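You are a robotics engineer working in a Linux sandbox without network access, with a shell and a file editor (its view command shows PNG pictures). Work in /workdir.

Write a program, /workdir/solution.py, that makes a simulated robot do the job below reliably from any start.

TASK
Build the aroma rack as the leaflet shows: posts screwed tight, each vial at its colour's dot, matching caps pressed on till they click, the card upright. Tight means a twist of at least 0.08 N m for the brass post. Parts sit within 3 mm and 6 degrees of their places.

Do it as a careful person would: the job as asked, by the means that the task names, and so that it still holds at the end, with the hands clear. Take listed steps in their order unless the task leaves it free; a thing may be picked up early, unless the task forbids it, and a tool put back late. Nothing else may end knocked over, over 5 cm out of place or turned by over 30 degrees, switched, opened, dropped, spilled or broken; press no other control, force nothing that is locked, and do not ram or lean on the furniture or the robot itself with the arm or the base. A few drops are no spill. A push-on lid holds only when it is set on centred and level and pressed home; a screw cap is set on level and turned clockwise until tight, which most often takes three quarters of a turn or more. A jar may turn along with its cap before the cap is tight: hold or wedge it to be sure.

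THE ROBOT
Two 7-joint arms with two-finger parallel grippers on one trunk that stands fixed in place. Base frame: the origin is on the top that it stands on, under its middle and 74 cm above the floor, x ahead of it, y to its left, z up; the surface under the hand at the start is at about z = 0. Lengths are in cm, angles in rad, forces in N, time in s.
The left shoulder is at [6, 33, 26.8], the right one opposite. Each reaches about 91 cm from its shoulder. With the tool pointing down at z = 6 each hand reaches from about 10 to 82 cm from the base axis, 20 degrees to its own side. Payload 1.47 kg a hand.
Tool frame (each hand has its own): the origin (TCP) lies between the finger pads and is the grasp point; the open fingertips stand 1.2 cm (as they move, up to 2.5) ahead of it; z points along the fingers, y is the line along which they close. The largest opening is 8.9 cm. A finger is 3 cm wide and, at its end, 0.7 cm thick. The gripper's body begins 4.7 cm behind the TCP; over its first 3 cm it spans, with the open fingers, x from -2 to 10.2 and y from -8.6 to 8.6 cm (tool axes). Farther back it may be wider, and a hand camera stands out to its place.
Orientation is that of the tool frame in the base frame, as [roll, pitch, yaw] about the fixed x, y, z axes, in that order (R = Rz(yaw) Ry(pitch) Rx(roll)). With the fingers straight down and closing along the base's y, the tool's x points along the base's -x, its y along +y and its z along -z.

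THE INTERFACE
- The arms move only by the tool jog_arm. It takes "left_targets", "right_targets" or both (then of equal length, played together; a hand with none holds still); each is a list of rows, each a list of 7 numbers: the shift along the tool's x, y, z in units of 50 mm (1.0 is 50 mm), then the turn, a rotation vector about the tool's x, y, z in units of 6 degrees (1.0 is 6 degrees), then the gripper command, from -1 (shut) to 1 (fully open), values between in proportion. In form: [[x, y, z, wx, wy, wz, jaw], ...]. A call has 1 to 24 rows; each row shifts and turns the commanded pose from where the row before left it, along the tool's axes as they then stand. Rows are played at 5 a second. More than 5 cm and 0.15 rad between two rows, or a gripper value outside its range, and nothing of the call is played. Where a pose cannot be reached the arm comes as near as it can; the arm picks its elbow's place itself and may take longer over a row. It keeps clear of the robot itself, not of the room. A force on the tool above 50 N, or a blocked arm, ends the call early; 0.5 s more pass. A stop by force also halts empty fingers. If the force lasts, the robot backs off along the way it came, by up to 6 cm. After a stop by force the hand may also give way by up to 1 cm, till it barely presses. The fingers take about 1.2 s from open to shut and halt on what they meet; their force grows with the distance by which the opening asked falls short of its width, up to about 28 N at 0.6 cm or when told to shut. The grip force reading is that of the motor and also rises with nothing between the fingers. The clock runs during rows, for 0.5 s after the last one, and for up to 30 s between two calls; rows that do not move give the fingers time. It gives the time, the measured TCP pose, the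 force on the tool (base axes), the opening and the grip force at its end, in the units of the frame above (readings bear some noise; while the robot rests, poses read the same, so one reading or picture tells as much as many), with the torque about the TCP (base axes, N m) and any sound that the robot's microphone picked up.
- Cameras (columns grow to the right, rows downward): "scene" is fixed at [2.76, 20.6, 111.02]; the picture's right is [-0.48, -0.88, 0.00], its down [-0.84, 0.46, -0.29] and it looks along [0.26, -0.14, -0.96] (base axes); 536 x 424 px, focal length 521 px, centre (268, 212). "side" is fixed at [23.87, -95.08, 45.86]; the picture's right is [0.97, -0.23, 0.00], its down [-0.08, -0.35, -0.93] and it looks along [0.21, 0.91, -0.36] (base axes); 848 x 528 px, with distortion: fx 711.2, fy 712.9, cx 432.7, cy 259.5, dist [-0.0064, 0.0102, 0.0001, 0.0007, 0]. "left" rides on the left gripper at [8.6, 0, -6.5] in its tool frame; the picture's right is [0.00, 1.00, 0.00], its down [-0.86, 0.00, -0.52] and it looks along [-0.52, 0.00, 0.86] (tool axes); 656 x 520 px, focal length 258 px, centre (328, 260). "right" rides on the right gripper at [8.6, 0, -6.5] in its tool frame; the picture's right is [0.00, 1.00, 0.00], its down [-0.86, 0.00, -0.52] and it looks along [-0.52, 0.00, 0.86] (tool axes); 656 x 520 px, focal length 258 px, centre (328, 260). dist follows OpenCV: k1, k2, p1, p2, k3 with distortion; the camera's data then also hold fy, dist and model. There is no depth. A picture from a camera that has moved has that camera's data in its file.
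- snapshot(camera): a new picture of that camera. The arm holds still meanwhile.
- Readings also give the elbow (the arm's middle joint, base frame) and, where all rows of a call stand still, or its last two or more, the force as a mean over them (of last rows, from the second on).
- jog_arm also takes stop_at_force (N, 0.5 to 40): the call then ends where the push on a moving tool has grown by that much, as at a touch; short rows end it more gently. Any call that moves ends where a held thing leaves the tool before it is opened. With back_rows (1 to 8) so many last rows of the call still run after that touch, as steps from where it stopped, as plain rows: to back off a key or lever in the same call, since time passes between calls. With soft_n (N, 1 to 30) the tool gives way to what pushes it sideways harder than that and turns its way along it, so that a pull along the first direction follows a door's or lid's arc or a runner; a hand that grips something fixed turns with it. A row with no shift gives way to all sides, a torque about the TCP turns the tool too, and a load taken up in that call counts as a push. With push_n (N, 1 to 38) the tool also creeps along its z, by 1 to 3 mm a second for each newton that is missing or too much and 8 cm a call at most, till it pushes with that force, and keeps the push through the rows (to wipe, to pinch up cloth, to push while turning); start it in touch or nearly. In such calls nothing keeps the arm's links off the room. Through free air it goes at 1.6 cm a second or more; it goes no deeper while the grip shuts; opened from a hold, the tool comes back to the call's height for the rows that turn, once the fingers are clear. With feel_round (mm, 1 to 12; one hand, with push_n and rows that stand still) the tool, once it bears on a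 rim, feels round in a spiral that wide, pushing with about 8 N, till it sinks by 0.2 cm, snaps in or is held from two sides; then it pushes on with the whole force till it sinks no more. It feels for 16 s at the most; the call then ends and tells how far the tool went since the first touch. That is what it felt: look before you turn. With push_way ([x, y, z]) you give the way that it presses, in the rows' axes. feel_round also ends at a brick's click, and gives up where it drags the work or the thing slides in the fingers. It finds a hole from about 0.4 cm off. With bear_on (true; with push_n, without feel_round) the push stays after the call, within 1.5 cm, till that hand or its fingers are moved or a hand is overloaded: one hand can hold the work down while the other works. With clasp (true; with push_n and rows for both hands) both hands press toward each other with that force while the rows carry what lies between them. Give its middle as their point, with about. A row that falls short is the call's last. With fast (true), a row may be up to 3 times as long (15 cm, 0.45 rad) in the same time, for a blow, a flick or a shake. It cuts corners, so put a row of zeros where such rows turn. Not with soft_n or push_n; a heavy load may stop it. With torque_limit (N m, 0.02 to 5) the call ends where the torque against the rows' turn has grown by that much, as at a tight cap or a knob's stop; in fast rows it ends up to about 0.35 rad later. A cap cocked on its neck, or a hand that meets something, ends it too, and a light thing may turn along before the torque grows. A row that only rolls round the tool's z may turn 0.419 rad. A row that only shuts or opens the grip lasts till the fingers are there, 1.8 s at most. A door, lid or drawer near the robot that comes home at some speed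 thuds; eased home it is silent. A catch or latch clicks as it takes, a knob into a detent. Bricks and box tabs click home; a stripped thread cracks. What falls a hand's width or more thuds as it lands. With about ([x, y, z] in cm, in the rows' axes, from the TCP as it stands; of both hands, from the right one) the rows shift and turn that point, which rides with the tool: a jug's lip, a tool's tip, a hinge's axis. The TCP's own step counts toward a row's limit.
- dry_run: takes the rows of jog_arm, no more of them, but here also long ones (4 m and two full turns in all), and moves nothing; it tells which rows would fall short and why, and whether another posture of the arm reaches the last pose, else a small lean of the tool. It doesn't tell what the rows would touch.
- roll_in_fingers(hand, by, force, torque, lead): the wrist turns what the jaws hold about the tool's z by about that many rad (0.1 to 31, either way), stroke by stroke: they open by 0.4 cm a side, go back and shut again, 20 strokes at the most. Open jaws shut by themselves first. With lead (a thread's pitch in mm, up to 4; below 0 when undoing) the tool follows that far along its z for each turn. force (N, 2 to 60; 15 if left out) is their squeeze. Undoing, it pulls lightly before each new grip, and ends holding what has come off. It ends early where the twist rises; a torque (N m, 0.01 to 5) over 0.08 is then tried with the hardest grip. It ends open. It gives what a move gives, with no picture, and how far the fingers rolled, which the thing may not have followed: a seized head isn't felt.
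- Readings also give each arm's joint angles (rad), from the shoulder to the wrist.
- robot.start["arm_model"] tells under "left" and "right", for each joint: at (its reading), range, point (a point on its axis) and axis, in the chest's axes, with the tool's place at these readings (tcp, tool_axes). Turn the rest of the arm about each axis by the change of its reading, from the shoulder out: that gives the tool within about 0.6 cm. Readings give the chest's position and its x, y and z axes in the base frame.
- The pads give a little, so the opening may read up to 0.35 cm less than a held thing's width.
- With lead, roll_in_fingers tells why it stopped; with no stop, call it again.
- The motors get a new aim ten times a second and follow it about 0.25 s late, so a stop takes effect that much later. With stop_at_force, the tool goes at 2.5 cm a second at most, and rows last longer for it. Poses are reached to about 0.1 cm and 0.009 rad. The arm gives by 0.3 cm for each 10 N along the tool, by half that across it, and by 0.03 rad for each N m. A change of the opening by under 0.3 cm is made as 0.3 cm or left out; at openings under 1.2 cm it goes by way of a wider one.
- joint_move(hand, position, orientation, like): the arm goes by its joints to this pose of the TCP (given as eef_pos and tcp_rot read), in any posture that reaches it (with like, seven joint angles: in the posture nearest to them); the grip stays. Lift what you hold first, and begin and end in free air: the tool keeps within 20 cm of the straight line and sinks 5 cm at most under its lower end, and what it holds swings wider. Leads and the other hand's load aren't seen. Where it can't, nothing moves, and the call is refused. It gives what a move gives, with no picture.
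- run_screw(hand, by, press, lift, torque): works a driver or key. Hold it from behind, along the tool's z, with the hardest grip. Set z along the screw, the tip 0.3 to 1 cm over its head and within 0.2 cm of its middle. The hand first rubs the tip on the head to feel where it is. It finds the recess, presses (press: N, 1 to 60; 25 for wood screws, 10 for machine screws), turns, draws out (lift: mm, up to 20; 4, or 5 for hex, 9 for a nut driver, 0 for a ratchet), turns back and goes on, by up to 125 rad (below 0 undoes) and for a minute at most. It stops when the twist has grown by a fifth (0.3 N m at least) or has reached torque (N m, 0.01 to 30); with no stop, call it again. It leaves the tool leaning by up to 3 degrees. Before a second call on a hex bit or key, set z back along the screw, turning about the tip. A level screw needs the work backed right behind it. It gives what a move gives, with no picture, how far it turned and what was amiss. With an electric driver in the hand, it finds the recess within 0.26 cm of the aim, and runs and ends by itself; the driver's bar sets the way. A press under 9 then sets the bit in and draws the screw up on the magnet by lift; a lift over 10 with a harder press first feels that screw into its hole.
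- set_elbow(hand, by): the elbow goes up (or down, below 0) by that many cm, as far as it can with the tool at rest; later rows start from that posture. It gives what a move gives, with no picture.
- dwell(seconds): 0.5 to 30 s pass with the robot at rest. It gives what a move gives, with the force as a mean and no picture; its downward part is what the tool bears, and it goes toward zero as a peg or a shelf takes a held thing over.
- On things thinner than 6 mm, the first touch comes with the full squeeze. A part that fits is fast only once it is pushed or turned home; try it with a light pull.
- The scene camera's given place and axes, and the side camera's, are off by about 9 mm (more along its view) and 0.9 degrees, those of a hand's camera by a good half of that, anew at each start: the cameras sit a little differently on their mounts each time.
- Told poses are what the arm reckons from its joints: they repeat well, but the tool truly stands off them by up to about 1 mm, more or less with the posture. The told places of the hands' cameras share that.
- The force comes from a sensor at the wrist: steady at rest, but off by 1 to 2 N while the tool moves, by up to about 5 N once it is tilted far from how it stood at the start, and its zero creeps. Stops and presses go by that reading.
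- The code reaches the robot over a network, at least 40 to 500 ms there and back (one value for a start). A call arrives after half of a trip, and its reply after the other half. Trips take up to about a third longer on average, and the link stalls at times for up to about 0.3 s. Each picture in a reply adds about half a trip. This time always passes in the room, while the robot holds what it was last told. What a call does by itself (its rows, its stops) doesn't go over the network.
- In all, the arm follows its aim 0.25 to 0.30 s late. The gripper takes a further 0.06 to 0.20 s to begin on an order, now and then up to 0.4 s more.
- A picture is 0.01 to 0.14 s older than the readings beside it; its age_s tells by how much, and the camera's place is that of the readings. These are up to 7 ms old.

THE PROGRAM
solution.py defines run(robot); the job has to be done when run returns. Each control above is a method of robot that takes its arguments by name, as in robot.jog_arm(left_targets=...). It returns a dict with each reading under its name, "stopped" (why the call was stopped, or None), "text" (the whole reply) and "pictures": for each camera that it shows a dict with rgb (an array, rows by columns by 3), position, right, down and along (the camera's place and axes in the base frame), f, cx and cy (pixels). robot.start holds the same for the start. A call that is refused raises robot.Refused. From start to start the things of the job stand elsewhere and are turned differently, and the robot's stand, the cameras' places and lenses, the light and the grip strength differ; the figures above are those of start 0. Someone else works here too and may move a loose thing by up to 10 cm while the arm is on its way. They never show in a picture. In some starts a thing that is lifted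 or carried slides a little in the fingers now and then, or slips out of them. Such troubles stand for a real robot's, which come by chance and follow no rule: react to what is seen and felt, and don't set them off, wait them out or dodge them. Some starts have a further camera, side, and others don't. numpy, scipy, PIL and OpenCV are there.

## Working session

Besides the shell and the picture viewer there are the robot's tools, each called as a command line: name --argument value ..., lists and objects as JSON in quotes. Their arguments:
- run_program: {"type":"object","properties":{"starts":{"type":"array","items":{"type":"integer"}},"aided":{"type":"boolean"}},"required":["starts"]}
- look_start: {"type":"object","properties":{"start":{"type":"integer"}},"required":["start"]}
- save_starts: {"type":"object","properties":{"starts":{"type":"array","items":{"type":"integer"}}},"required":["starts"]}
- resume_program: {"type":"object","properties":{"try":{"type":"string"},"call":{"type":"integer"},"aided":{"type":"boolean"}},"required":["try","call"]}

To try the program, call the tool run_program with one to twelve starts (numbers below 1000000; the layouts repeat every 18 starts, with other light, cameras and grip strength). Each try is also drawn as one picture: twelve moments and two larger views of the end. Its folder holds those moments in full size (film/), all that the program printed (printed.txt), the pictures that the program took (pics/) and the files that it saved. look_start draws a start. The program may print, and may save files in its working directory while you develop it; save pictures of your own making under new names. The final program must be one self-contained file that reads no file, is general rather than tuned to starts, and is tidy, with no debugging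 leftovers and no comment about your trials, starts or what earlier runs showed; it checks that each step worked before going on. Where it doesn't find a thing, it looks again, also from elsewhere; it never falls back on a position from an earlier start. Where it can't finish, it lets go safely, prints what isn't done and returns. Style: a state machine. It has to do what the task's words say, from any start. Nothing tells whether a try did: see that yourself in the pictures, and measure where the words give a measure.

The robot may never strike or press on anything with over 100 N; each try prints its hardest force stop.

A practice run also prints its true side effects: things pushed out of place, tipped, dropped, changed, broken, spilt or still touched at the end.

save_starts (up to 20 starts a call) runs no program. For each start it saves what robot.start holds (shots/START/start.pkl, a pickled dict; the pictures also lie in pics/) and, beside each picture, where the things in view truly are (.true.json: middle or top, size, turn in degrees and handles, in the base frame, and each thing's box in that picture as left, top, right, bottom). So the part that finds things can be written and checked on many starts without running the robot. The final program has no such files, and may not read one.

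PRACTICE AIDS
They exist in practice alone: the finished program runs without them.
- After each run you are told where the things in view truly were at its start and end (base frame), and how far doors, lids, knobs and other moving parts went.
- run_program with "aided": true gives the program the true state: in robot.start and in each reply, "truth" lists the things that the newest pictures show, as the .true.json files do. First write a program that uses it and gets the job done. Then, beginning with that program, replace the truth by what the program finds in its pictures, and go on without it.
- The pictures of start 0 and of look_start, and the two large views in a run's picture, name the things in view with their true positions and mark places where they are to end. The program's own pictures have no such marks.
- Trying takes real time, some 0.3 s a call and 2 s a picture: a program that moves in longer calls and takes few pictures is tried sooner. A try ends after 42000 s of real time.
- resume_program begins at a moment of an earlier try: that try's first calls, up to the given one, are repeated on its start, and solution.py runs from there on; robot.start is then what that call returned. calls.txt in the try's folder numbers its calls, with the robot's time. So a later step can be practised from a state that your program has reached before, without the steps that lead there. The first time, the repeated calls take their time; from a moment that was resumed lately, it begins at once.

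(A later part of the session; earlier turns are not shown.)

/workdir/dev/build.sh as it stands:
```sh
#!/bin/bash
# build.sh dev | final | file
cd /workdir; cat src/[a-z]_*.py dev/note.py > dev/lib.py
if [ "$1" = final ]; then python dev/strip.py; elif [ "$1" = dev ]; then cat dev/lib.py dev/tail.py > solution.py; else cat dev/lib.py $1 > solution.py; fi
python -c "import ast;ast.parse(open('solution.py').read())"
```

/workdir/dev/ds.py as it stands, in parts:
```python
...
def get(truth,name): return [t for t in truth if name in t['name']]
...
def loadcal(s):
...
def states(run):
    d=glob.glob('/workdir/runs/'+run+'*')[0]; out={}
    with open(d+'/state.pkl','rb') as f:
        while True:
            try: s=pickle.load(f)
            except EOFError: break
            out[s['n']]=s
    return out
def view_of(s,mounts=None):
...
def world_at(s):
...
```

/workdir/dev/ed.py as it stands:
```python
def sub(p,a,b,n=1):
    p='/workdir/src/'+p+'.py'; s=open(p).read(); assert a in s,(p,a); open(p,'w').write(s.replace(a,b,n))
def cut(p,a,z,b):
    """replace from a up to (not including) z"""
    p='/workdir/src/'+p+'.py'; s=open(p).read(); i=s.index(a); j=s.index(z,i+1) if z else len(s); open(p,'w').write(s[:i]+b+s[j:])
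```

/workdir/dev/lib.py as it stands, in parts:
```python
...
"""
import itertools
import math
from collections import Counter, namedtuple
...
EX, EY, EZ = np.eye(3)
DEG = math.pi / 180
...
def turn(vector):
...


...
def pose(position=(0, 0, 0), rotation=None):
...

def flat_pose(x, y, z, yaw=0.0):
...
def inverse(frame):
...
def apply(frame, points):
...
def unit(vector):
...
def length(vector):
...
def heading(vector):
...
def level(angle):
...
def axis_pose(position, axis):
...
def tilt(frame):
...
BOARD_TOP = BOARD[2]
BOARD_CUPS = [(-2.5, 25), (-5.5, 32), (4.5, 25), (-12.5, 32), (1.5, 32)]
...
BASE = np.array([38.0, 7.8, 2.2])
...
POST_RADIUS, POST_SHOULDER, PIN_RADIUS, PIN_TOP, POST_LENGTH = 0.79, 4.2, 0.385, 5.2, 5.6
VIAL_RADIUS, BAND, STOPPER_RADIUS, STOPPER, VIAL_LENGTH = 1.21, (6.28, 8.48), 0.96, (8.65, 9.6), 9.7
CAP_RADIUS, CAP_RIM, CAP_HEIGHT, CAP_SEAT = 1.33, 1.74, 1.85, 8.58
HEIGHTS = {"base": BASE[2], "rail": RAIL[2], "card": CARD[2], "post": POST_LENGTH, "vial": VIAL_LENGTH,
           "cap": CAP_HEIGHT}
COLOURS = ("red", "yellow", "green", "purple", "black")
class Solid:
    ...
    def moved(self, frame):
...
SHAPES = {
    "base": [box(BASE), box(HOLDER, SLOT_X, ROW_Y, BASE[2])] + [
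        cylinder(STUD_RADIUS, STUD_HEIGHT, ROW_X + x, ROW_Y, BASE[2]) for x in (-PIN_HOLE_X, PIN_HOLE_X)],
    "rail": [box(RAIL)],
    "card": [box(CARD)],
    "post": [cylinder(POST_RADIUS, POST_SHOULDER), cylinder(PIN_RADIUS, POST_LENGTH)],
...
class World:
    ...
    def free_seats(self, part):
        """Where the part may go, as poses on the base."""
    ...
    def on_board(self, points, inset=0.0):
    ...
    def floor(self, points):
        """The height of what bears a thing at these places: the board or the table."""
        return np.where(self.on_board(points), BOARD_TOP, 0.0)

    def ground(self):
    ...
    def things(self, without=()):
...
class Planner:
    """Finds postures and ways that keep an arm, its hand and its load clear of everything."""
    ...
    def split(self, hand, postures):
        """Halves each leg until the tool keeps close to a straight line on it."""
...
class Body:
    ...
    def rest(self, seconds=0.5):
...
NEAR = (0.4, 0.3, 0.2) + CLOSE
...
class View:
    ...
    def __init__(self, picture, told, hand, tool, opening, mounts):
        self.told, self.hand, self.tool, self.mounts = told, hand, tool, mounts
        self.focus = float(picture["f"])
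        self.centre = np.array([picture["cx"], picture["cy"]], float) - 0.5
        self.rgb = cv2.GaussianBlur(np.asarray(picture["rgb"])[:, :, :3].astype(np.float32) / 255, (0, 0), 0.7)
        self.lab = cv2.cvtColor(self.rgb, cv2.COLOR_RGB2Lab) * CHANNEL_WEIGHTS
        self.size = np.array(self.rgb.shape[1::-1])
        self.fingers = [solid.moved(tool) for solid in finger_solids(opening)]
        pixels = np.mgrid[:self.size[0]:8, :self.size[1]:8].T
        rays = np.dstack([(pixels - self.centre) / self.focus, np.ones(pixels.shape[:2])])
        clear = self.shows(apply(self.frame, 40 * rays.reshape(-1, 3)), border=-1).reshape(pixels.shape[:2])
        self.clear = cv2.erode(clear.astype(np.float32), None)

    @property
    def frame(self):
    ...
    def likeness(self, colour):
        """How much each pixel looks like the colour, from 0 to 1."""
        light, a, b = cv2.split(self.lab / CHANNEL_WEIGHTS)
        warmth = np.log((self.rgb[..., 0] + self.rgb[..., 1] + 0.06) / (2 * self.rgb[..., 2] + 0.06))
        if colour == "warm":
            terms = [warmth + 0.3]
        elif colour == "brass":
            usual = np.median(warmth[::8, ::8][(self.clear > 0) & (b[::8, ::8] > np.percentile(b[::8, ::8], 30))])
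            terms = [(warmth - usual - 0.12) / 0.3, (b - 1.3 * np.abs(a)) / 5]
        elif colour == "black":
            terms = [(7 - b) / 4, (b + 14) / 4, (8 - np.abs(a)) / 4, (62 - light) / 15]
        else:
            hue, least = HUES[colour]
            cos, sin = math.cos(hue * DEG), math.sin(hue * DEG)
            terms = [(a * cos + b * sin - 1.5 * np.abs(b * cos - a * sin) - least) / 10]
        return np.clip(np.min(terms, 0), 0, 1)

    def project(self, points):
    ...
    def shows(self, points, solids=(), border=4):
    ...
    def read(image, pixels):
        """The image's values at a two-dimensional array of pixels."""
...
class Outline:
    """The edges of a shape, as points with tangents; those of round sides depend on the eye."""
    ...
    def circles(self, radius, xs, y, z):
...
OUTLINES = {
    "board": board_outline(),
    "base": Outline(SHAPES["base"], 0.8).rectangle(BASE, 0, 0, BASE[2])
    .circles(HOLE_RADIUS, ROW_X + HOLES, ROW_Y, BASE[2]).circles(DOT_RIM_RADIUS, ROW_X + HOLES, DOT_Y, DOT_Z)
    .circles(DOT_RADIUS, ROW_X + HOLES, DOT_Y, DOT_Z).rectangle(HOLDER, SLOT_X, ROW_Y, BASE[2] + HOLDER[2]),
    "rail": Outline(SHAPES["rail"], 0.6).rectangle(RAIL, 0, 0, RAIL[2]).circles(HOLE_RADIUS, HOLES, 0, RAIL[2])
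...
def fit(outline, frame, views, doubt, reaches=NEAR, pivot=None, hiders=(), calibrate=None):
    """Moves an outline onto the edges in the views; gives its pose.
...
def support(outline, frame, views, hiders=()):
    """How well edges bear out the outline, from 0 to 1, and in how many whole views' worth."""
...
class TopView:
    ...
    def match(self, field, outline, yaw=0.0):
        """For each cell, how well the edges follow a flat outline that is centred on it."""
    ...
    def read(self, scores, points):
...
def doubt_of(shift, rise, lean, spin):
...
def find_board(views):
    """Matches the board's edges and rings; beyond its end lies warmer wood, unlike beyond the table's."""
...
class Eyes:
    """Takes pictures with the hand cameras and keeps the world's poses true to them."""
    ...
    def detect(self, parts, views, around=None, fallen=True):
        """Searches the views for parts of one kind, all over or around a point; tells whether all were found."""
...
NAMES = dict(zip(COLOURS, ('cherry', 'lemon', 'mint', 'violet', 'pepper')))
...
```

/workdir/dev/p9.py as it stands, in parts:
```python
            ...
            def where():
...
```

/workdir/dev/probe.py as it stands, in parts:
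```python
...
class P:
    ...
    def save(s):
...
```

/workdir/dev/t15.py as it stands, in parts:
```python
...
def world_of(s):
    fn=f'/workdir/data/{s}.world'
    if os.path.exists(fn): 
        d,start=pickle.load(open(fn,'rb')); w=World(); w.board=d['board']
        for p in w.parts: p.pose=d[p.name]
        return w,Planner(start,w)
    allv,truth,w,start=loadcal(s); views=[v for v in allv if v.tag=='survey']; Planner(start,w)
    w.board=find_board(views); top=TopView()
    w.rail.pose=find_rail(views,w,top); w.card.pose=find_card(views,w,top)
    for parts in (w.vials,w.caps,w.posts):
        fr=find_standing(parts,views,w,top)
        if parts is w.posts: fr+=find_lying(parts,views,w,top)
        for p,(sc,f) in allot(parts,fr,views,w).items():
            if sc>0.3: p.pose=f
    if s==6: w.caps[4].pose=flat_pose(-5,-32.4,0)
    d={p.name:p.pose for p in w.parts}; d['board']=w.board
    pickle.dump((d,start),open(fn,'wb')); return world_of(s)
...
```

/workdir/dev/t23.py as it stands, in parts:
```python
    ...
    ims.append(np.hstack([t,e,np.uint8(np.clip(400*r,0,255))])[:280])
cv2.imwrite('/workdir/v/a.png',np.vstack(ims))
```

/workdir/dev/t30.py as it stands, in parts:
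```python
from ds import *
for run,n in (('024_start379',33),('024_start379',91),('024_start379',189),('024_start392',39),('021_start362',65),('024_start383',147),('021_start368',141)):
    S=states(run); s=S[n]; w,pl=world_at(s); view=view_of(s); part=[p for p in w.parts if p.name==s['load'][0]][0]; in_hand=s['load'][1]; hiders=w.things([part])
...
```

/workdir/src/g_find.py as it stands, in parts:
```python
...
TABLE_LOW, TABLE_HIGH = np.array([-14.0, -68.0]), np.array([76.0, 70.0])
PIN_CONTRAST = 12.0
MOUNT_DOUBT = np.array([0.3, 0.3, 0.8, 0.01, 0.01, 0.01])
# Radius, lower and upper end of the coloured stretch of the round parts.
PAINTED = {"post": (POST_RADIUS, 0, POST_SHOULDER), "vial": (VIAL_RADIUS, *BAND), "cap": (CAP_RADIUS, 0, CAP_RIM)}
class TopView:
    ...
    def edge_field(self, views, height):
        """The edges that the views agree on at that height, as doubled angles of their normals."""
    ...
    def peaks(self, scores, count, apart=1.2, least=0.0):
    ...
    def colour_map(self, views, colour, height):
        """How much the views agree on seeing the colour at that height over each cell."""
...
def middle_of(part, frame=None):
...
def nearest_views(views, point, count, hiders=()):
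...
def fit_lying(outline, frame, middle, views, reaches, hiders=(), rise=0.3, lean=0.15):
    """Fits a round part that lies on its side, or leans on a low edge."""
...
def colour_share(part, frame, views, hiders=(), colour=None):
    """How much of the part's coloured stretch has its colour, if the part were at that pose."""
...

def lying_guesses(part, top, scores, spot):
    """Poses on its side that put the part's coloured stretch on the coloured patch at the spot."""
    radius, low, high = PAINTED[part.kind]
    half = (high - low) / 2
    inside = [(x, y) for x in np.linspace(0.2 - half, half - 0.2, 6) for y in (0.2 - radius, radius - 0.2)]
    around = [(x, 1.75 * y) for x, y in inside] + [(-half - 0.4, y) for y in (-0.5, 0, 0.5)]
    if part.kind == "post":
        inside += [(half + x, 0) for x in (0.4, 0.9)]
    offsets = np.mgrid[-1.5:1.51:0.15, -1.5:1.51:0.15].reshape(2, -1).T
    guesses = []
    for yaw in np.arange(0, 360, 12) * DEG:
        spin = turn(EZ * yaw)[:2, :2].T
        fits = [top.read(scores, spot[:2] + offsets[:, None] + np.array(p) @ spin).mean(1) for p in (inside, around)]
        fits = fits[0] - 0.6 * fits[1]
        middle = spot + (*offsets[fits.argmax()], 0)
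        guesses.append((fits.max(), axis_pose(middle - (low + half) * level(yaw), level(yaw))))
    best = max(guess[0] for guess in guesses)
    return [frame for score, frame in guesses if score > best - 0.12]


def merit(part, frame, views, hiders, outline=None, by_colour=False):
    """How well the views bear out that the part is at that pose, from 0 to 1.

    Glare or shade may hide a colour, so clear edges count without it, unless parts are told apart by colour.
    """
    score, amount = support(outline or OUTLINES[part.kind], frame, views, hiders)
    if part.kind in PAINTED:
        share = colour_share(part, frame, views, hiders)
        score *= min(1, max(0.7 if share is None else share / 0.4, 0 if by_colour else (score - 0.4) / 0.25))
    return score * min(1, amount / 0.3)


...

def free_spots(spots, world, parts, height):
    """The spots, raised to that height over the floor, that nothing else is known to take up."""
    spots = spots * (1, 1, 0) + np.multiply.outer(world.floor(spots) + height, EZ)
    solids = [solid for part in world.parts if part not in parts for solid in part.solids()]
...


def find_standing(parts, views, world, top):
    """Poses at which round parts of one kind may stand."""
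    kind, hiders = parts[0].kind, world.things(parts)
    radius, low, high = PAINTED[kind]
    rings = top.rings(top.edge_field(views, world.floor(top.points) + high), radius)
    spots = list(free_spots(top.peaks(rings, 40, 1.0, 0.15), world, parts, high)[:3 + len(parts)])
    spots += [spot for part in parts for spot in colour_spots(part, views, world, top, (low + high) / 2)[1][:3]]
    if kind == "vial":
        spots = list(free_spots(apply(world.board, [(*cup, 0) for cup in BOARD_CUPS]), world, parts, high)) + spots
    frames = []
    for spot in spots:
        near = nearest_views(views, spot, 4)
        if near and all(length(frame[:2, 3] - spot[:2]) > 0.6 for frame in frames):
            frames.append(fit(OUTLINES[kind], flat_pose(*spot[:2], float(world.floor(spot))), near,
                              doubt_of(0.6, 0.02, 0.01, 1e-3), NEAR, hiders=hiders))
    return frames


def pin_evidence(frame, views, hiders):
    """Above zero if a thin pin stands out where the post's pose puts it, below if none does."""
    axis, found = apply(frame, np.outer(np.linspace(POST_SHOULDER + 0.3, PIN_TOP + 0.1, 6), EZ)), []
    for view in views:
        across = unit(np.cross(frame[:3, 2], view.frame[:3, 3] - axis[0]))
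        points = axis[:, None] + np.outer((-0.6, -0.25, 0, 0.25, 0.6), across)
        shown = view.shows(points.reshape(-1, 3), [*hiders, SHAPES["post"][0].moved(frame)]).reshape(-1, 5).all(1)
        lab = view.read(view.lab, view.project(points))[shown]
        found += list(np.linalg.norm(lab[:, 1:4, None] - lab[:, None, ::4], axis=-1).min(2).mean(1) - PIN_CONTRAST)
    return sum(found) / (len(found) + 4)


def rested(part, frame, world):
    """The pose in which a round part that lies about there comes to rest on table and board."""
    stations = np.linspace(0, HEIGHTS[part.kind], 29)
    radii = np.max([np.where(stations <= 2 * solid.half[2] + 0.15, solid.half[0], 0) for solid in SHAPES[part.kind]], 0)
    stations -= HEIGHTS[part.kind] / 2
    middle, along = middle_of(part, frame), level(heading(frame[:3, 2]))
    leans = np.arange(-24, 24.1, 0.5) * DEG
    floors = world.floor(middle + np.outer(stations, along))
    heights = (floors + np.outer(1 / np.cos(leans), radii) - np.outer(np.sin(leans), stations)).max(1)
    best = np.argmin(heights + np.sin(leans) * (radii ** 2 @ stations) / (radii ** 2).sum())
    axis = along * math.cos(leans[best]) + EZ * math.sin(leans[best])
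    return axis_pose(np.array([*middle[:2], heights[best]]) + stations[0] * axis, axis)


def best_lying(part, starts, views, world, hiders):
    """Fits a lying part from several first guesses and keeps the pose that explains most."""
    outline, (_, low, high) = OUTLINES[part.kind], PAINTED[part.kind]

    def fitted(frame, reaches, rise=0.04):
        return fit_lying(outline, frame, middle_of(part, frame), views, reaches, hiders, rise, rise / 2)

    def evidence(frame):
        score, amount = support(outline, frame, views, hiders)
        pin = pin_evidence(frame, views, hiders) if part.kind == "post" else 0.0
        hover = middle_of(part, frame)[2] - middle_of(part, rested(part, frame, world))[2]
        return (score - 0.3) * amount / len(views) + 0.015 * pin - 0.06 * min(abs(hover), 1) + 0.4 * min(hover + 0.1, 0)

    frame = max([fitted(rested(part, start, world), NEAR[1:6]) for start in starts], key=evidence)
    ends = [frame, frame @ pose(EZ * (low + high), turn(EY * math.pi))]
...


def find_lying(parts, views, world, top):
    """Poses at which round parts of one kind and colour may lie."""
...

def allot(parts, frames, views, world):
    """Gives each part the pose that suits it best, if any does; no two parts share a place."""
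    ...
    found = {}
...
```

```bash
cd /workdir/dev; cat > crops.py <<'E'
from ds import *
# crops.py run:n:name[:size] ...
ims=[]; cache={}
for a in sys.argv[1:]:
    r,n,name,*rest=a.split(':'); S=cache.setdefault(r,None) or states(r if '_' in r else '025_start'+r+'/'); cache[r]=S
    s=S[int(n)]; v=view_of(s); size=float(rest[0]) if rest else 3
    t=[t for k in (int(n),int(n)-1,int(n)+1) for t in S.get(k,s)['truth'] or [] if name in t['name']][0]
    c=np.array(t['centre']); px=v.project(c); k=v.focus/apply(inverse(v.frame),c)[2]; h=max(8,int(size*k))
    im=cv2.getRectSubPix(np.ascontiguousarray(v.raw[:,:,::-1]),(2*h,2*h),tuple(map(float,px)))
    im=cv2.resize(im,(250,250),interpolation=cv2.INTER_CUBIC); cv2.putText(im,f'{r}:{n} t{t["tilt"]}',(2,14),0,0.5,(0,0,255),1); ims.append(im)
while len(ims)%6: ims.append(np.zeros((250,250,3),np.uint8))
cv2.imwrite('/workdir/v/a.png',np.vstack([np.hstack(ims[i:i+6]) for i in range(0,len(ims),6)]))
E
python crops.py "0:77:green vial cap" "0:78:green vial cap" "1:61:black vial cap" "1:73:yellow vial cap" "7:57:red vial cap" "9:60:purple vial cap" "0:42:black vial cap" "1:49:green vial cap" "5:60:yellow vial cap" "5:66:red vial cap" "9:29:black vial cap" "9:30:black vial cap" 9:84:violet:8 12:78:mint:8 5:48:pepper:8 1:103:card:9 5:108:card:9 9:108:card:9
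```

```text
Traceback (most recent call last):
  File "/workdir/dev/crops.py", line 5, in <module>
    r,n,name,*rest=a.split(':'); S=cache.setdefault(r,None) or states(r if '_' in r else '025_start'+r+'/'); cache[r]=S
                                                               ~~~~~~^^^^^^^^^^^^^^^^^^^^^^^^^^^^^^^^^^^^^^
  File "/workdir/dev/ds.py", line 34, in states
    with open(d+'/state.pkl','rb') as f:
         ~~~~^^^^^^^^^^^^^^^^^^^^^
NotADirectoryError: [Errno 20] Not a directory: '/workdir/runs/025_start0/state.pkl/state.pkl'
```

View /workdir/v/a.png

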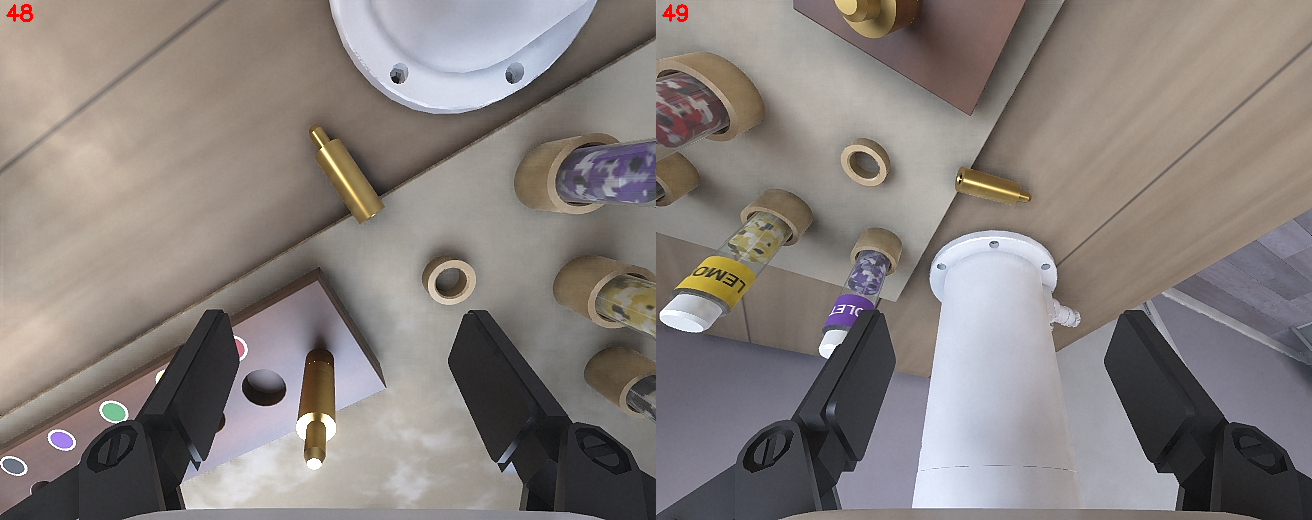

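```bash
cd /workdir/dev; sed -i "s#d=glob.glob('/workdir/runs/'+run+'\*')\[0\]#d=sorted(glob.glob('/workdir/runs/'+run+'*'))[0]#" ds.py; sed -i "s#'025_start'+r+'/'#'025_start'+r#" crops.py; python crops.py "0:77:green vial cap" "0:78:green vial cap" "1:61:black vial cap" "1:73:yellow vial cap" "7:57:red vial cap" "9:60:purple vial cap" "0:42:black vial cap" "1:49:green vial cap" "5:60:yellow vial cap" "5:66:red vial cap" "9:29:black vial cap" "9:30:black vial cap" 9:84:violet:8 12:78:mint:8 5:48:pepper:8 1:103:card:9 5:108:card:9 9:108:card:9 && echo ok
```

```text
ok
```

View /workdir/v/a.png

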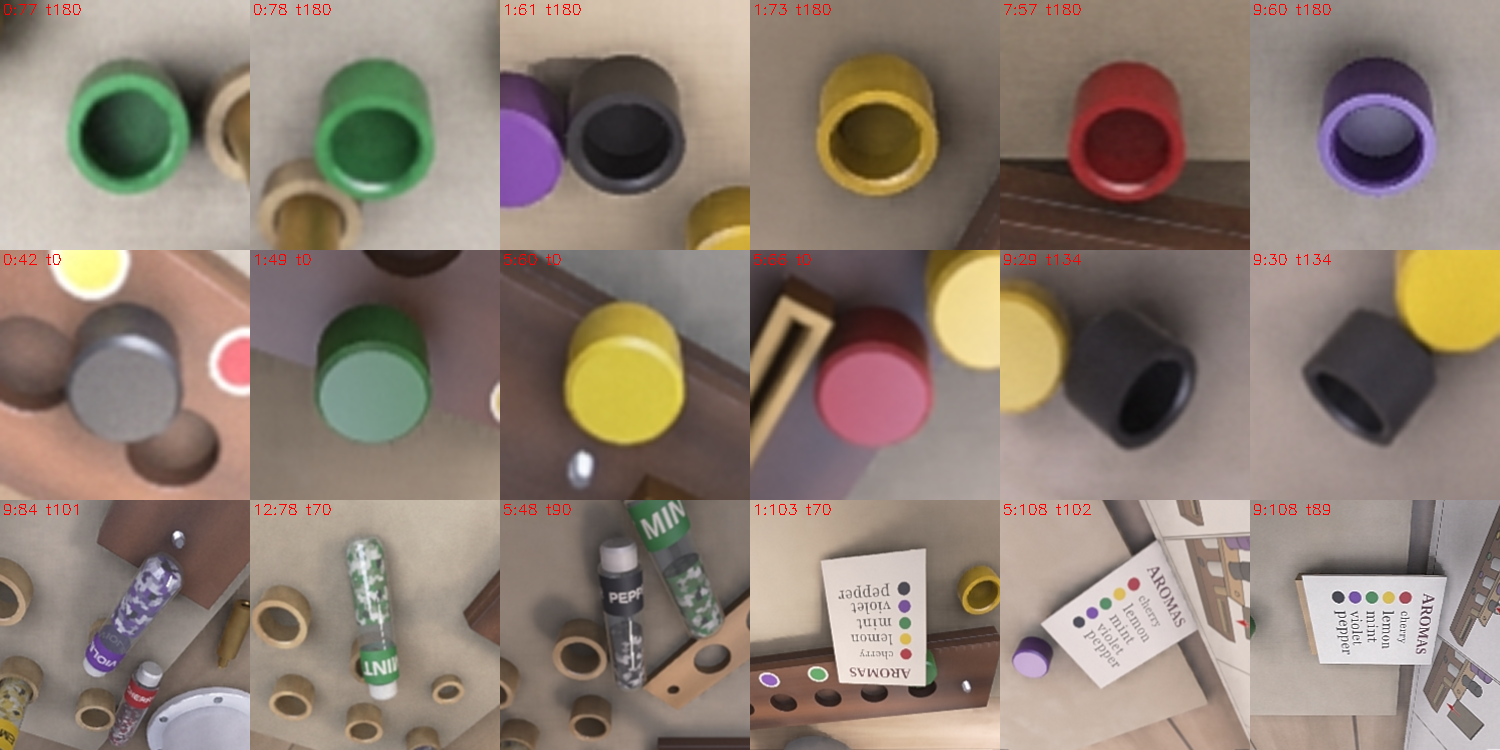

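```bash
cd /workdir/dev; cat > t34.py <<'E'
from ds import *
# hollow evidence for caps standing, by true tilt
rows=[]
def feats(frame,v,hiders):
    out=[]
    for r in (0.98,1.02,1.06):
        o=Outline(SHAPES['cap'],0.2).circles(r,[0],0,CAP_RIM+0.05); out.append(support(o,frame,[v],hiders))
    ring=np.array([level(a) for a in np.arange(20)*math.pi/10])
    P=apply(frame,np.stack([r*ring+1.8*EZ for r in (1.14,0.85)],1)); sh=v.shows(P.reshape(-1,3),hiders).reshape(-1,2).all(1)
    lab=v.read(v.lab,v.project(P))[sh]
    d=np.median(np.log((lab[:,0,0]+8)/(lab[:,1,0]+8))) if sh.sum()>5 else np.nan
    return [x[0] for x in out]+[out[1][1],d]
for run in ['025_start0','025_start1','025_start5','025_start7','025_start9','025_start12','024_start383','024_start386','024_start395']:
    S=states(run)
    for n in sorted(S)[24::1 if run<'025' or 1 else 2]:
        s=S[n]; v=None
        for t in s['truth'] or []:
            if 'cap' in t['name'] and t['tilt'] in (0,180) and t['centre'][2]<5:
                c=np.array(t['centre']); v=v or view_of(s); d=length(v.frame[:3,3]-c)
                if d>34 or not v.shows(c[None]+EZ,border=20)[0] or unit(v.frame[:3,3]-c)[2]<0.6: continue
                f=fit(OUTLINES['cap'],pose(c-0.9*EZ),[v],doubt_of(0.2,0.02,0.003,1e-3))
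                if support(OUTLINES['cap'],f,[v])[0]<0.5: continue
                rows.append([t['tilt'],COLOURS.index(t['name'].split()[0]),d,*feats(f,v,[]),int(run.split('start')[1]),n])
R=np.array(rows); np.save('/tmp/hollow.npy',R)
for lo,hi in((0,16),(16,25),(25,34)):
  for tl in (0,180):
    m=(R[:,0]==tl)&(R[:,2]>=lo)&(R[:,2]<hi)&(R[:,6]>0.5)
    if m.any():
        print(lo,tl,m.sum(),*[np.nanpercentile(R[m,k],[0,2,50,98,100]) for k in (3,4,5,7)])
E
python t34.py
```

```text
0 0 112 [0.   0.   0.04 0.1  0.13] [0.   0.   0.05 0.18 0.24] [0.   0.   0.09 0.27 0.39] [-0.13 -0.09 -0.    0.02  0.04]
0 180 8 [0.17 0.17 0.5  0.78 0.79] [0.14 0.15 0.46 0.67 0.68] [0.32 0.32 0.47 0.55 0.55] [0.44 0.44 0.52 1.32 1.42]
16 0 343 [0.   0.   0.02 0.2  0.26] [0.   0.   0.04 0.25 0.33] [0.   0.   0.09 0.3  0.41] [-0.12 -0.05 -0.01  0.03  0.18]
16 180 70 [0.21 0.28 0.58 0.8  0.88] [0.3  0.32 0.65 0.9  0.91] [0.34 0.39 0.65 0.9  0.91] [0.28 0.31 0.55 1.11 1.31]
25 0 290 [0.   0.   0.07 0.27 0.31] [0.   0.   0.12 0.32 0.38] [0.   0.   0.19 0.41 0.45] [-0.07 -0.07 -0.02  0.08  0.14]
25 180 52 [0.25 0.27 0.62 0.9  0.9 ] [0.3  0.31 0.64 0.92 0.92] [0.27 0.35 0.62 0.84 0.85] [0.17 0.21 0.44 0.83 1.02]
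```

```bash
cd /workdir/dev; cp ../src/g_find.py /tmp/g_find_old.py; python - <<'E'
from ed import *
sub('c_world','''        """The height of what bears a thing at these places: the board or the table."""
        return np.where(self.on_board(points), BOARD_TOP, 0.0)
''','''        """The height of what bears a thing at these places: the base, the board or the table."""
        heights = np.where(self.on_board(points), BOARD_TOP, 0.0)
        if self.base.pose is None:
            return heights
        on_base = (np.abs(apply(inverse(self.base.pose), points)[..., :2]) < BASE[:2] / 2).all(-1)
        return np.where(on_base, self.base.pose[2, 3] + BASE[2], heights)
''')
sub('c_world','''CAP_RADIUS, CAP_RIM, CAP_HEIGHT, CAP_SEAT = 1.33, 1.74, 1.85, 8.58
''','''CAP_RADIUS, CAP_BORE, CAP_RIM, CAP_HEIGHT, CAP_SEAT = 1.33, 1.0, 1.74, 1.85, 8.58
''')
sub('f_see','''        self.clear = cv2.erode(clear.astype(np.float32), None)
''','''        self.clear = cv2.erode(clear.astype(np.float32), None)
        self.likeness = functools.cache(self.likeness)
''')
sub('a_head','import itertools\n','import functools\nimport itertools\n')
sub('f_see','''        elif colour == "black":
''','''        elif colour == "speckled":
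            terms = [np.sqrt(np.abs(cv2.cornerMinEigenVal(light, 7))) / 2 - 0.25]
        elif colour == "black":
''')
cut('g_find','def lying_guesses(','def merit(','')
cut('g_find','def merit(','def free_spots(','''def pin_evidence(frame, views, hiders):
    """Above zero if a thin pin stands out where the post's pose puts it, below if none does."""
    axis, found = apply(frame, np.outer(np.linspace(POST_SHOULDER + 0.3, PIN_TOP + 0.1, 6), EZ)), []
    for view in views:
        across = unit(np.cross(frame[:3, 2], view.frame[:3, 3] - axis[0]))
        points = axis[:, None] + np.outer((-0.6, -0.25, 0, 0.25, 0.6), across)
        shown = view.shows(points.reshape(-1, 3), [*hiders, SHAPES["post"][0].moved(frame)]).reshape(-1, 5).all(1)
        lab = view.read(view.lab, view.project(points))[shown]
        found += list(np.linalg.norm(lab[:, 1:4, None] - lab[:, None, ::4], axis=-1).min(2).mean(1) / PIN_CONTRAST - 1)
    return sum(found) / (len(found) + 4)


def filling_evidence(frame, views, hiders):
    """Above zero if the speckled filling is where the vial's pose puts it, below if it is not."""
    points, found = apply(frame, np.outer(FILLING, EZ)), []
    for view in views:
        speckles = view.read(view.likeness("speckled"), view.project(points)[None])[0]
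        found += list(2 * speckles[view.shows(points, hiders)] - 1)
    return sum(found) / (len(found) + 4)


def hollow_evidence(frame, views, hiders):
    """Above zero if the cap's dark hollow and its plain top are where the pose puts them, below if not."""
    outward, found = np.array([level(angle) for angle in np.arange(20) * math.pi / 10]), []
    for view in views:
        facing = unit(view.frame[:3, 3] - frame[:3, 3]) @ frame[:3, 2]
        points = apply(frame, outward[:, None] * [[CAP_BORE + 0.15], [CAP_BORE - 0.15]] + (facing > 0) * CAP_HEIGHT * EZ)
        shown = view.shows(points.reshape(-1, 3), hiders).reshape(-1, 2).all(1)
        if shown.sum() > 10 and abs(facing) > 0.3:
            rim, inside = view.read(view.lab, view.project(points))[shown, :, 0].T + 8
            found.append(-facing * np.clip(np.median(np.log(rim / inside)) / HOLLOW_SHADE - 1, -1, 1))
    return sum(found) / (len(found) + 0.2)


END_EVIDENCE = {"post": pin_evidence, "vial": filling_evidence, "cap": hollow_evidence}


def end_for_end(part, frame):
    """The round part's pose with its ends swapped about the middle of its coloured stretch."""
    return frame @ pose(EZ * (CAP_HEIGHT if part.kind == "cap" else sum(PAINTED[part.kind][1:])), turn(EY * math.pi))


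def merit(part, frame, views, hiders, outline=None, by_colour=False):
    """How well the views bear out that the part is at that pose, from 0 to 1.

    Glare or shade may hide a colour, so clear edges count without it, unless parts are told apart by colour.
    """
    score, amount = support(outline or OUTLINES[part.kind], frame, views, hiders)
    if part.kind in PAINTED:
        share = colour_share(part, frame, views, hiders)
        score *= min(1, max(0.7 if share is None else share / 0.4, 0 if by_colour else (score - 0.4) / 0.25))
    if part.kind == "cap":
        score *= np.clip(1 + 2 * hollow_evidence(frame, views, hiders), 0.1, 1)
    return score * min(1, amount / 0.3)


def colour_spots(part, views, world, top, heights):
    """The places, each at one of the heights over the floor, where the views agree best on the part's colour."""
    floor, layers = world.floor(top.points), []
    for height in heights:
        scores = top.colour_map(views, part.colour or "brass", floor + height)
        if part.colour == "black":
            scores = scores - cv2.GaussianBlur(scores, (0, 0), 2.5 / top.step)
        layers.append(cv2.GaussianBlur(scores, (0, 0), 0.7 / top.step) - 0.02 * (height - heights[0]))
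    spots = top.peaks(np.max(layers, 0), 30, 1.0, 0.15)
    if not len(spots):
        return spots
    best = np.argmax([top.read(layer, spots[None])[0] for layer in layers], 0)
    return free_spots(spots, world, [part], np.array(heights)[best])


''')
cut('g_find','def find_standing(','def allot(','''def find_standing(parts, views, world, top):
    """Poses at which round parts of one kind may stand; a cap may do so on its head."""
    kind, hiders = parts[0].kind, world.things(parts)
    radius, low, high = PAINTED[kind]
    rings = top.rings(top.edge_field(views, world.floor(top.points) + high), radius)
    spots = list(free_spots(top.peaks(rings, 40, 1.0, 0.15), world, parts, high)[:3 + len(parts)])
    spots += [spot for part in parts for spot in colour_spots(part, views, world, top, [(low + high) / 2])[:3]]
    if kind == "vial":
        spots = list(free_spots(apply(world.board, [(*cup, 0) for cup in BOARD_CUPS]), world, parts, high)) + spots
    starts = [flat_pose(*spot[:2], float(world.floor(spot))) for spot in spots]
    frames = []
    for start in starts + [world.base.pose @ seat for part in parts for seat in world.free_seats(part)]:
        near = nearest_views(views, apply(start, high * EZ), 4)
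        if near and all(length(frame[:3, 3] - start[:3, 3]) > 0.6 for frame in frames):
            frames.append(fit(OUTLINES[kind], start, near, doubt_of(0.6, 0.02, 0.01, 1e-3), NEAR, hiders=hiders))
    return frames + [end_for_end(parts[0], frame) for frame in frames if kind == "cap"]


def fallen_guesses(part, spot, views, world):
    """Poses about the spot, lying or leaning, that put the part's colours where the views show them."""
    radius, low, high = PAINTED[part.kind]
    middle, colour = (low + high) / 2, part.colour or "brass"
    inside = [(x - middle, y) for x in np.linspace(low + 0.2, high - 0.2, 5) for y in (0.2 - radius, radius - 0.2)]
    around = [(x, 1.75 * y) for x, y in inside] + [(low - middle - 0.7, y) for y in (-0.5, 0, 0.5)]
    probes = [(colour, 1.0, inside + [(high - middle + x, 0) for x in (0.4, 0.9) if part.kind == "post"]), (colour, -0.6, around)]
    if part.kind == "vial":
        probes.append(("speckled", 0.6, [(x - middle, y) for x in FILLING for y in (-0.5, 0.5)]))
    axes = np.array([level(yaw * DEG) * math.cos(lean * DEG) + EZ * math.sin(lean * DEG)
                     for lean in (0, 15, -15, 30, -30, 48, -48) for yaw in range(0, 360, 12)])
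    centres = spot + np.mgrid[-1.2:1.3:0.3, -1.2:1.3:0.3, -0.5:0.6:0.5].reshape(3, -1).T
    ends = centres[:, None, None] + np.array([[-middle], [high - middle]]) * axes[:, None]
    hover = (ends[..., 2] - world.floor(ends)).min(-1) - radius * np.hypot(axes[:, 0], axes[:, 1])
    scores = np.minimum(hover + 0.45, 0) - 0.03 * np.abs(hover) - 0.08 * np.abs(axes[:, 2])
    for view in views:
        across = unit(np.cross(axes, view.frame[:3, 3] - spot))
        for name, weight, places in probes:
            offsets = view.project(spot + np.array(places) @ np.stack([axes, across], 1)) - view.project(spot)
            values = view.read(view.likeness(name), view.project(centres)[:, None] + offsets.reshape(-1, 2))
            scores += weight / len(views) * values.reshape(*scores.shape, -1).mean(-1)
    best, chosen = scores.max(0), []
    for index in np.argsort(-best):
        if best[index] > best.max() - 0.15 and all(abs(axes[index] @ axes[other]) < 0.95 for other in chosen):
            chosen.append(index)
    return [axis_pose(centres[scores[:, index].argmax()] - middle * axes[index], axes[index]) for index in chosen[:8]]


def rested(part, frame, world):
    """The pose in which a round part that lies about there comes to rest on table, board and base."""
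    stations = np.linspace(0, HEIGHTS[part.kind], 29)
    radii = np.max([np.where(stations <= 2 * solid.half[2] + 0.15, solid.half[0], 0) for solid in SHAPES[part.kind]], 0)
    stations -= HEIGHTS[part.kind] / 2
    middle, along = middle_of(part, frame), level(heading(frame[:3, 2]))
    leans = np.arange(-36, 36.1, 0.5) * DEG
    floors = world.floor(middle + np.outer(stations, along))
    heights = (floors + np.outer(1 / np.cos(leans), radii) - np.outer(np.sin(leans), stations)).max(1)
    best = np.argmin(heights + np.sin(leans) * (radii ** 2 @ stations) / (radii ** 2).sum())
    axis = along * math.cos(leans[best]) + EZ * math.sin(leans[best])
    return axis_pose(np.array([*middle[:2], heights[best]]) + stations[0] * axis, axis)


def best_fallen(part, starts, views, world, hiders):
    """Fits a fallen part from several guesses, at rest on the floor and free, and keeps the pose that explains most."""
    outline, centre = OUTLINES[part.kind], EZ * sum(PAINTED[part.kind][1:]) / 2

    def fits(frame):
        options = [(rested(part, frame, world), 0.04)] + [(frame, 0.3)] * (len(views) > 1)
        return [fit_lying(outline, start, apply(start, centre), views, NEAR, hiders, rise, rise / 2) for start, rise in options]

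    def evidence(frame):
        score, amount = support(outline, frame, views, hiders)
        hover = middle_of(part, frame)[2] - middle_of(part, rested(part, frame, world))[2]
        return ((score - 0.3) * amount / len(views) + 0.18 * END_EVIDENCE[part.kind](frame, views, hiders)
                - 0.06 * min(abs(hover), 1) + 0.4 * min(hover + 0.1, 0))

    frame = max([found for start in starts for found in fits(start)], key=evidence)
    return max([frame] + fits(frame) + fits(end_for_end(part, frame)), key=evidence)


def find_fallen(parts, views, world, top):
    """Poses at which round parts of one kind and colour may lie or lean."""
    part, hiders, frames = parts[0], world.things(parts), []
    for spot in colour_spots(part, views, world, top, PAINTED[part.kind][0] + np.arange(4.0))[:4 + 2 * len(parts)]:
        near = nearest_views(views, spot, 4)
        if near:
            frames.append(best_fallen(part, fallen_guesses(part, spot, near, world), near, world, hiders))
    return frames


''')
sub('g_find','PIN_CONTRAST = 12.0\n','PIN_CONTRAST, HOLLOW_SHADE, FILLING = 12.0, 0.16, np.linspace(1.2, 4.0, 6)\n')
sub('h_eyes','best_lying(','best_fallen(')
sub('h_eyes','find_lying(','find_fallen(')
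E
./build.sh dev; cat t15.py | head -40; ls ../data | head -30 | tr '\n' ' '
```

```text
from ds import *
# offline: detect, store world, then plan all carries
import os
def world_of(s):
    fn=f'/workdir/data/{s}.world'
    if os.path.exists(fn): 
        d,start=pickle.load(open(fn,'rb')); w=World(); w.board=d['board']
        for p in w.parts: p.pose=d[p.name]
        return w,Planner(start,w)
    allv,truth,w,start=loadcal(s); views=[v for v in allv if v.tag=='survey']; Planner(start,w)
    w.board=find_board(views); top=TopView()
    w.rail.pose=find_rail(views,w,top); w.card.pose=find_card(views,w,top)
    for parts in (w.vials,w.caps,w.posts):
        fr=find_standing(parts,views,w,top)
        if parts is w.posts: fr+=find_lying(parts,views,w,top)
        for p,(sc,f) in allot(parts,fr,views,w).items():
            if sc>0.3: p.pose=f
    if s==6: w.caps[4].pose=flat_pose(-5,-32.4,0)
    d={p.name:p.pose for p in w.parts}; d['board']=w.board
    pickle.dump((d,start),open(fn,'wb')); return world_of(s)
if __name__=='__main__':
    for s in map(int,sys.argv[1:]): world_of(s)
0.cal 0.pkl 0.world 1.cal 1.pkl 1.world 10.cal 10.pkl 10.world 108.cal 108.pkl 11.cal 11.pkl 11.world 115.cal 115.pkl 12.cal 12.pkl 12.world 13.cal 13.pkl 13.world 14.cal 14.pkl 14.world 15.cal 15.pkl 15.world 16.cal 16.pkl 
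```

```bash
cd /workdir/dev; cat >> ds.py <<'E'
def eyes_of(w):
    e=Eyes.__new__(Eyes); e.world=w; return e
def tname(p): return {'vial': NAMES.get(p.colour), 'cap': p.colour}.get(p.kind, p.kind)
def terr(p,truth):
    ts=[t for t in truth if tname(p) in t['name']]
    if p.pose is None or not ts: return None
    c=middle_of(p); t=min(ts,key=lambda t:length(c-t['centre'])); return c-t['centre'],tilt(p.pose)/DEG-t['tilt']
E
cat > t35.py <<'E'
from ds import *
for s in map(int,sys.argv[1:]):
    allv,truth,w,start=loadcal(s); views=[v for v in allv if v.tag=='survey']; Planner(start,w)
    w.board=find_board(views); e=eyes_of(w); w.dots=list(COLOURS); out=[]; t0=time.time()
    for parts in ([w.rail],[w.card],w.vials,w.caps,w.posts):
        t1=time.time(); e.detect(parts,views,fallen=parts is w.posts)
        for p in parts:
            r=terr(p,truth)
            if r is None: out.append(p.name+' NONE')
            elif length(r[0])>0.4 or abs(r[1])>6: out.append(f'{p.name} {r[0]} {r[1]:.0f}')
    print(s,f'{time.time()-t0:.0f}s posts {time.time()-t1:.0f}s',out,flush=True)
E
cat > t36.py <<'E'
from ds import *
import re
def cases(run):
    for l in open(f'/workdir/runs/{run}/log.txt'):
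        m=re.match(r'\[\d+ \d+s p(\d+)\] VIEWS (.*?) (\d) (\d) \(\[(.*)\], (\d+),',l)
        if m: yield int(m[1]),m[2],int(m[3]),int(m[4]),np.array(eval(m[5])),int(m[6])
if __name__=='__main__':
  kinds=sys.argv[1].split(',')
  for s in sys.argv[2:]:
    run='025_start'+s; S=states(run)
    for n,name,a,b,c,tl in cases(run):
        if not any(k in name for k in kinds) or (tl==0 and c[2] in (5.8,1.8,5.4,1.4)) or a<2: continue
        views=[view_of(S[k]) for k in range(n-a-b+1,n+1)]; out=[]
        for vs in (views[:a],views):
            w,pl=world_at(S[n]); w.dots=list(COLOURS); p=[q for q in w.parts if q.name==name][0]; t0=time.time()
            eyes_of(w).detect([p],vs,c+(3,-2,0))
            if p.pose is None: out.append('NONE'); continue
            hid=w.things([p]); e=middle_of(p)-c; bad=length(e)>0.4 or abs(tilt(p.pose)/DEG-tl)>7
            out.append(f"{'BAD ' if bad else ''}{merit(p,p.pose,vs,hid):.2f} {length(e):.2f} {tilt(p.pose)/DEG-tl:.0f}"+(f" e{END_EVIDENCE[p.kind](p.pose,vs,hid):.1f}" if p.kind in PAINTED else ''))
        print(s,n,name,c[2],tl,out,f'{time.time()-t0:.0f}s',flush=True)
E
(python t35.py 0 1 2 3 4 5 6 7 8 9 10 11 12 13 14 15 16 17 108 115 > /tmp/o1 2>&1 &) ; python t36.py vial,cap,post 0 1 5 7 9 12; sleep 100; cat /tmp/o1
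```

```text
0 42 black cap 4.0 0 ['0.68 0.10 1 e0.8', '0.69 0.10 1 e0.9'] 1s
0 60 black vial 2.1 90 ['0.67 0.13 1 e0.7', '0.69 0.12 1 e0.8'] 8s
0 78 green cap 1.8 180 ['0.83 0.10 -0 e0.8', '0.83 0.12 -0 e0.8'] 1s
0 96 post 1 1.7 89 ['BAD 0.56 0.20 -10 e0.7', 'BAD 0.43 0.52 -12 e0.5'] 6s
0 102 post 2 3.9 90 ['0.78 0.19 1 e1.1', '0.75 0.12 0 e1.3'] 7s
1 49 green cap 4.0 0 ['0.89 0.09 0 e0.8', '0.88 0.08 0 e0.8'] 1s
1 55 green vial 1.7 99 ['0.70 0.16 -1 e0.4', '0.67 0.17 -1 e0.5'] 4s
1 61 black cap 1.8 180 ['0.80 0.12 -0 e0.7', '0.80 0.13 -1 e0.8'] 1s
1 73 yellow cap 1.8 180 ['0.85 0.12 -0 e0.8', '0.85 0.15 -0 e0.9'] 1s
1 91 post 1 0.8 90 ['0.76 0.12 -1 e0.6', '0.79 0.09 -0 e0.8'] 4s
1 97 post 2 1.1 84 ['BAD 0.61 0.43 25 e0.6', '0.74 0.14 -1 e1.6'] 2s
5 36 green vial 2.1 90 ['0.72 0.13 0 e0.7', '0.74 0.11 0 e0.8'] 2s
5 42 red vial 8.0 0 ['0.73 0.06 1 e0.7', '0.73 0.03 0 e0.8'] 1s
5 48 black vial 2.1 90 ['BAD 0.43 1.06 -0 e0.7', '0.64 0.11 -0 e0.8'] 10s
5 54 purple vial 2.1 90 ['0.77 0.17 -0 e0.8', '0.77 0.19 0 e0.9'] 12s
5 60 yellow cap 4.0 0 ['0.91 0.10 1 e0.8', '0.89 0.10 1 e0.8'] 1s
5 66 red cap 4.0 0 ['0.86 0.13 0 e0.8', '0.83 0.11 1 e0.8'] 1s
5 96 post 1 1.7 90 ['0.79 0.08 -0 e0.8', '0.78 0.09 -0 e1.1'] 8s
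5 102 post 2 1.7 90 ['BAD 0.45 9.26 35 e0.0', 'NONE'] 6s
7 27 red vial 2.1 90 ['0.74 0.24 -1 e0.8', '0.69 0.31 1 e0.7'] 3s
7 33 black cap 0.9 0 ['0.86 0.10 0 e0.3', '0.83 0.08 0 e0.5'] 0s
7 39 black vial 2.6 112 ['0.74 0.30 1 e0.8', '0.73 0.28 1 e0.9'] 11s
7 45 yellow cap 1.8 180 ['0.86 0.14 -0 e0.8', '0.85 0.18 -0 e0.9'] 0s
7 57 red cap 1.8 180 ['0.79 0.12 -0 e0.8', '0.79 0.14 -0 e0.9'] 1s
7 93 post 1 1.7 90 ['0.72 0.15 -1 e0.5', '0.70 0.14 -1 e0.7'] 5s
9 30 black cap 2.4 134 ['BAD 0.47 0.13 -93 e0.4', 'BAD 0.49 0.27 -102 e0.4'] 11s
9 36 green cap 1.8 180 ['0.76 0.16 -0 e0.8', '0.76 0.18 -1 e0.8'] 1s
9 60 purple cap 1.8 180 ['0.88 0.07 -0 e0.8', '0.89 0.12 -0 e0.8'] 1s
9 72 green vial 2.1 90 ['0.78 0.06 -0 e0.7', '0.78 0.07 -0 e0.7'] 3s
9 78 red vial 2.1 90 ['0.77 0.21 -0 e0.8', '0.75 0.12 -1 e0.9'] 5s
9 84 purple vial 3.6 101 ['0.92 0.17 -0 e0.8', 'BAD 0.53 0.66 10 e0.9'] 5s
9 96 post 1 1.7 90 ['0.75 0.12 -0 e1.0', '0.72 0.13 -0 e1.3'] 3s
9 102 post 2 0.8 90 ['0.80 0.11 -2 e0.5', '0.81 0.14 -1 e0.6'] 4s
12 30 yellow cap 4.0 0 ['0.84 0.06 0 e0.8', '0.83 0.07 0 e0.9'] 1s
12 48 black vial 2.1 90 ['0.66 0.06 -0 e0.8', '0.67 0.08 0 e0.9'] 5s
12 60 yellow vial 1.2 90 ['0.76 0.22 -1 e0.6', '0.75 0.21 -1 e0.7'] 5s
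12 66 red vial 8.0 0 ['0.76 0.11 0 e0.6', '0.76 0.12 0 e0.6'] 1s
12 78 green vial 3.5 70 ['0.75 0.11 0 e0.6', '0.76 0.12 0 e0.8'] 5s
12 90 post 1 1.7 90 ['0.86 0.27 -0 e0.9', '0.81 0.28 -0 e1.0'] 3s
12 96 post 2 1.7 90 ['0.61 0.11 -0 e0.9', '0.63 0.12 0 e1.4'] 7s
0 41s posts 12s ['black cap [-0.03  0.06  0.01] 180']
1 46s posts 15s []
2 42s posts 13s ['post 1 [0.04 0.02 0.41] 0']
3 40s posts 12s []
4 50s posts 20s []
5 40s posts 13s []
6 41s posts 15s ['black cap NONE']
```

```bash
cd /workdir/dev; sleep 200; cat /tmp/o1 | tail -13; cat > t37.py <<'E'
from ds import *
import cProfile,pstats
allv,truth,w,start=loadcal(0); views=[v for v in allv if v.tag=='survey']; Planner(start,w)
w.board=find_board(views); e=eyes_of(w); w.dots=list(COLOURS)
pr=cProfile.Profile(); pr.enable()
for parts in ([w.rail],[w.card],w.vials,w.caps,w.posts): e.detect(parts,views,fallen=parts is w.posts)
pr.disable(); pstats.Stats(pr).sort_stats('cumtime').print_stats(16)
p=w.caps[4]; hid=w.things(w.caps)
for f in (p.pose,end_for_end(p,p.pose)):
    vs=nearest_views(views,middle_of(p,f),4,hid)
    print(f[:3,2],f[:3,3],merit(p,f,vs,hid,by_colour=True),support(OUTLINES['cap'],f,vs,hid),[(round(hollow_evidence(f,[v],hid),2),round(length(v.frame[:3,3]-f[:3,3]))) for v in vs])
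E
python t37.py | cut -c1-150 | tail -24
```

```text
0 41s posts 12s ['black cap [-0.03  0.06  0.01] 180']
1 46s posts 15s []
2 42s posts 13s ['post 1 [0.04 0.02 0.41] 0']
3 40s posts 12s []
4 50s posts 20s []
5 40s posts 13s []
6 41s posts 15s ['black cap NONE']
7 37s posts 10s []
8 39s posts 12s []
9 38s posts 11s []
10 39s posts 12s []
11 41s posts 15s []
12 40s posts 14s ['post 1 [-0.03  0.27  0.31] -2']
   Ordered by: cumulative time
   List reduced from 290 to 16 due to restriction <16>

   ncalls  tottime  percall  cumtime  percall filename:lineno(function)
        5    0.000    0.000   42.151    8.430 /workdir/dev/lib.py:1565(detect)
    20698    1.922    0.000   20.784    0.001 /workdir/dev/lib.py:851(shows)
   523861   11.339    0.000   17.453    0.000 /workdir/dev/lib.py:301(hides)
        6    0.003    0.000   15.582    2.597 /workdir/dev/lib.py:1389(allot)
        3    0.003    0.001   14.960    4.987 /workdir/dev/lib.py:1301(find_standing)
      264    2.461    0.009   13.721    0.052 /workdir/dev/lib.py:1038(lay)
  2693488   11.791    0.000   11.791    0.000 {method 'reduce' of 'numpy.ufunc' objects}
     6390    0.195    0.000   11.254    0.002 /workdir/dev/lib.py:931(seen)
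      742    0.006    0.000   10.887    0.015 /workdir/dev/lib.py:1265(merit)
       13    0.012    0.001   10.782    0.829 /workdir/dev/lib.py:1279(colour_spots)
       16    0.033    0.002   10.217    0.639 /workdir/dev/lib.py:1093(colour_map)
      112    0.151    0.001    8.012    0.072 /workdir/dev/lib.py:967(fit)
        1    0.000    0.000    7.711    7.711 /workdir/dev/lib.py:1379(find_fallen)
        6    0.205    0.034    5.962    0.994 /workdir/dev/lib.py:1046(edge_field)
      800    0.025    0.000    5.633    0.007 /workdir/dev/lib.py:1007(support)
      828    0.009    0.000    4.754    0.006 /workdir/dev/lib.py:1108(nearest_views)


[-0.01  0.   -1.  ] [ 22.97 -22.34   2.74] 0.8139725801875607 (np.float64(0.8139725801875607), 3.9642857142857144) [(np.float64(-0.45), 30), (np.float
[ 0.01 -0.    1.  ] [ 22.97 -22.33   0.89] 0.5953813636322653 (np.float64(0.8380359576370159), 3.9642857142857144) [(np.float64(0.45), 31), (np.float6
```

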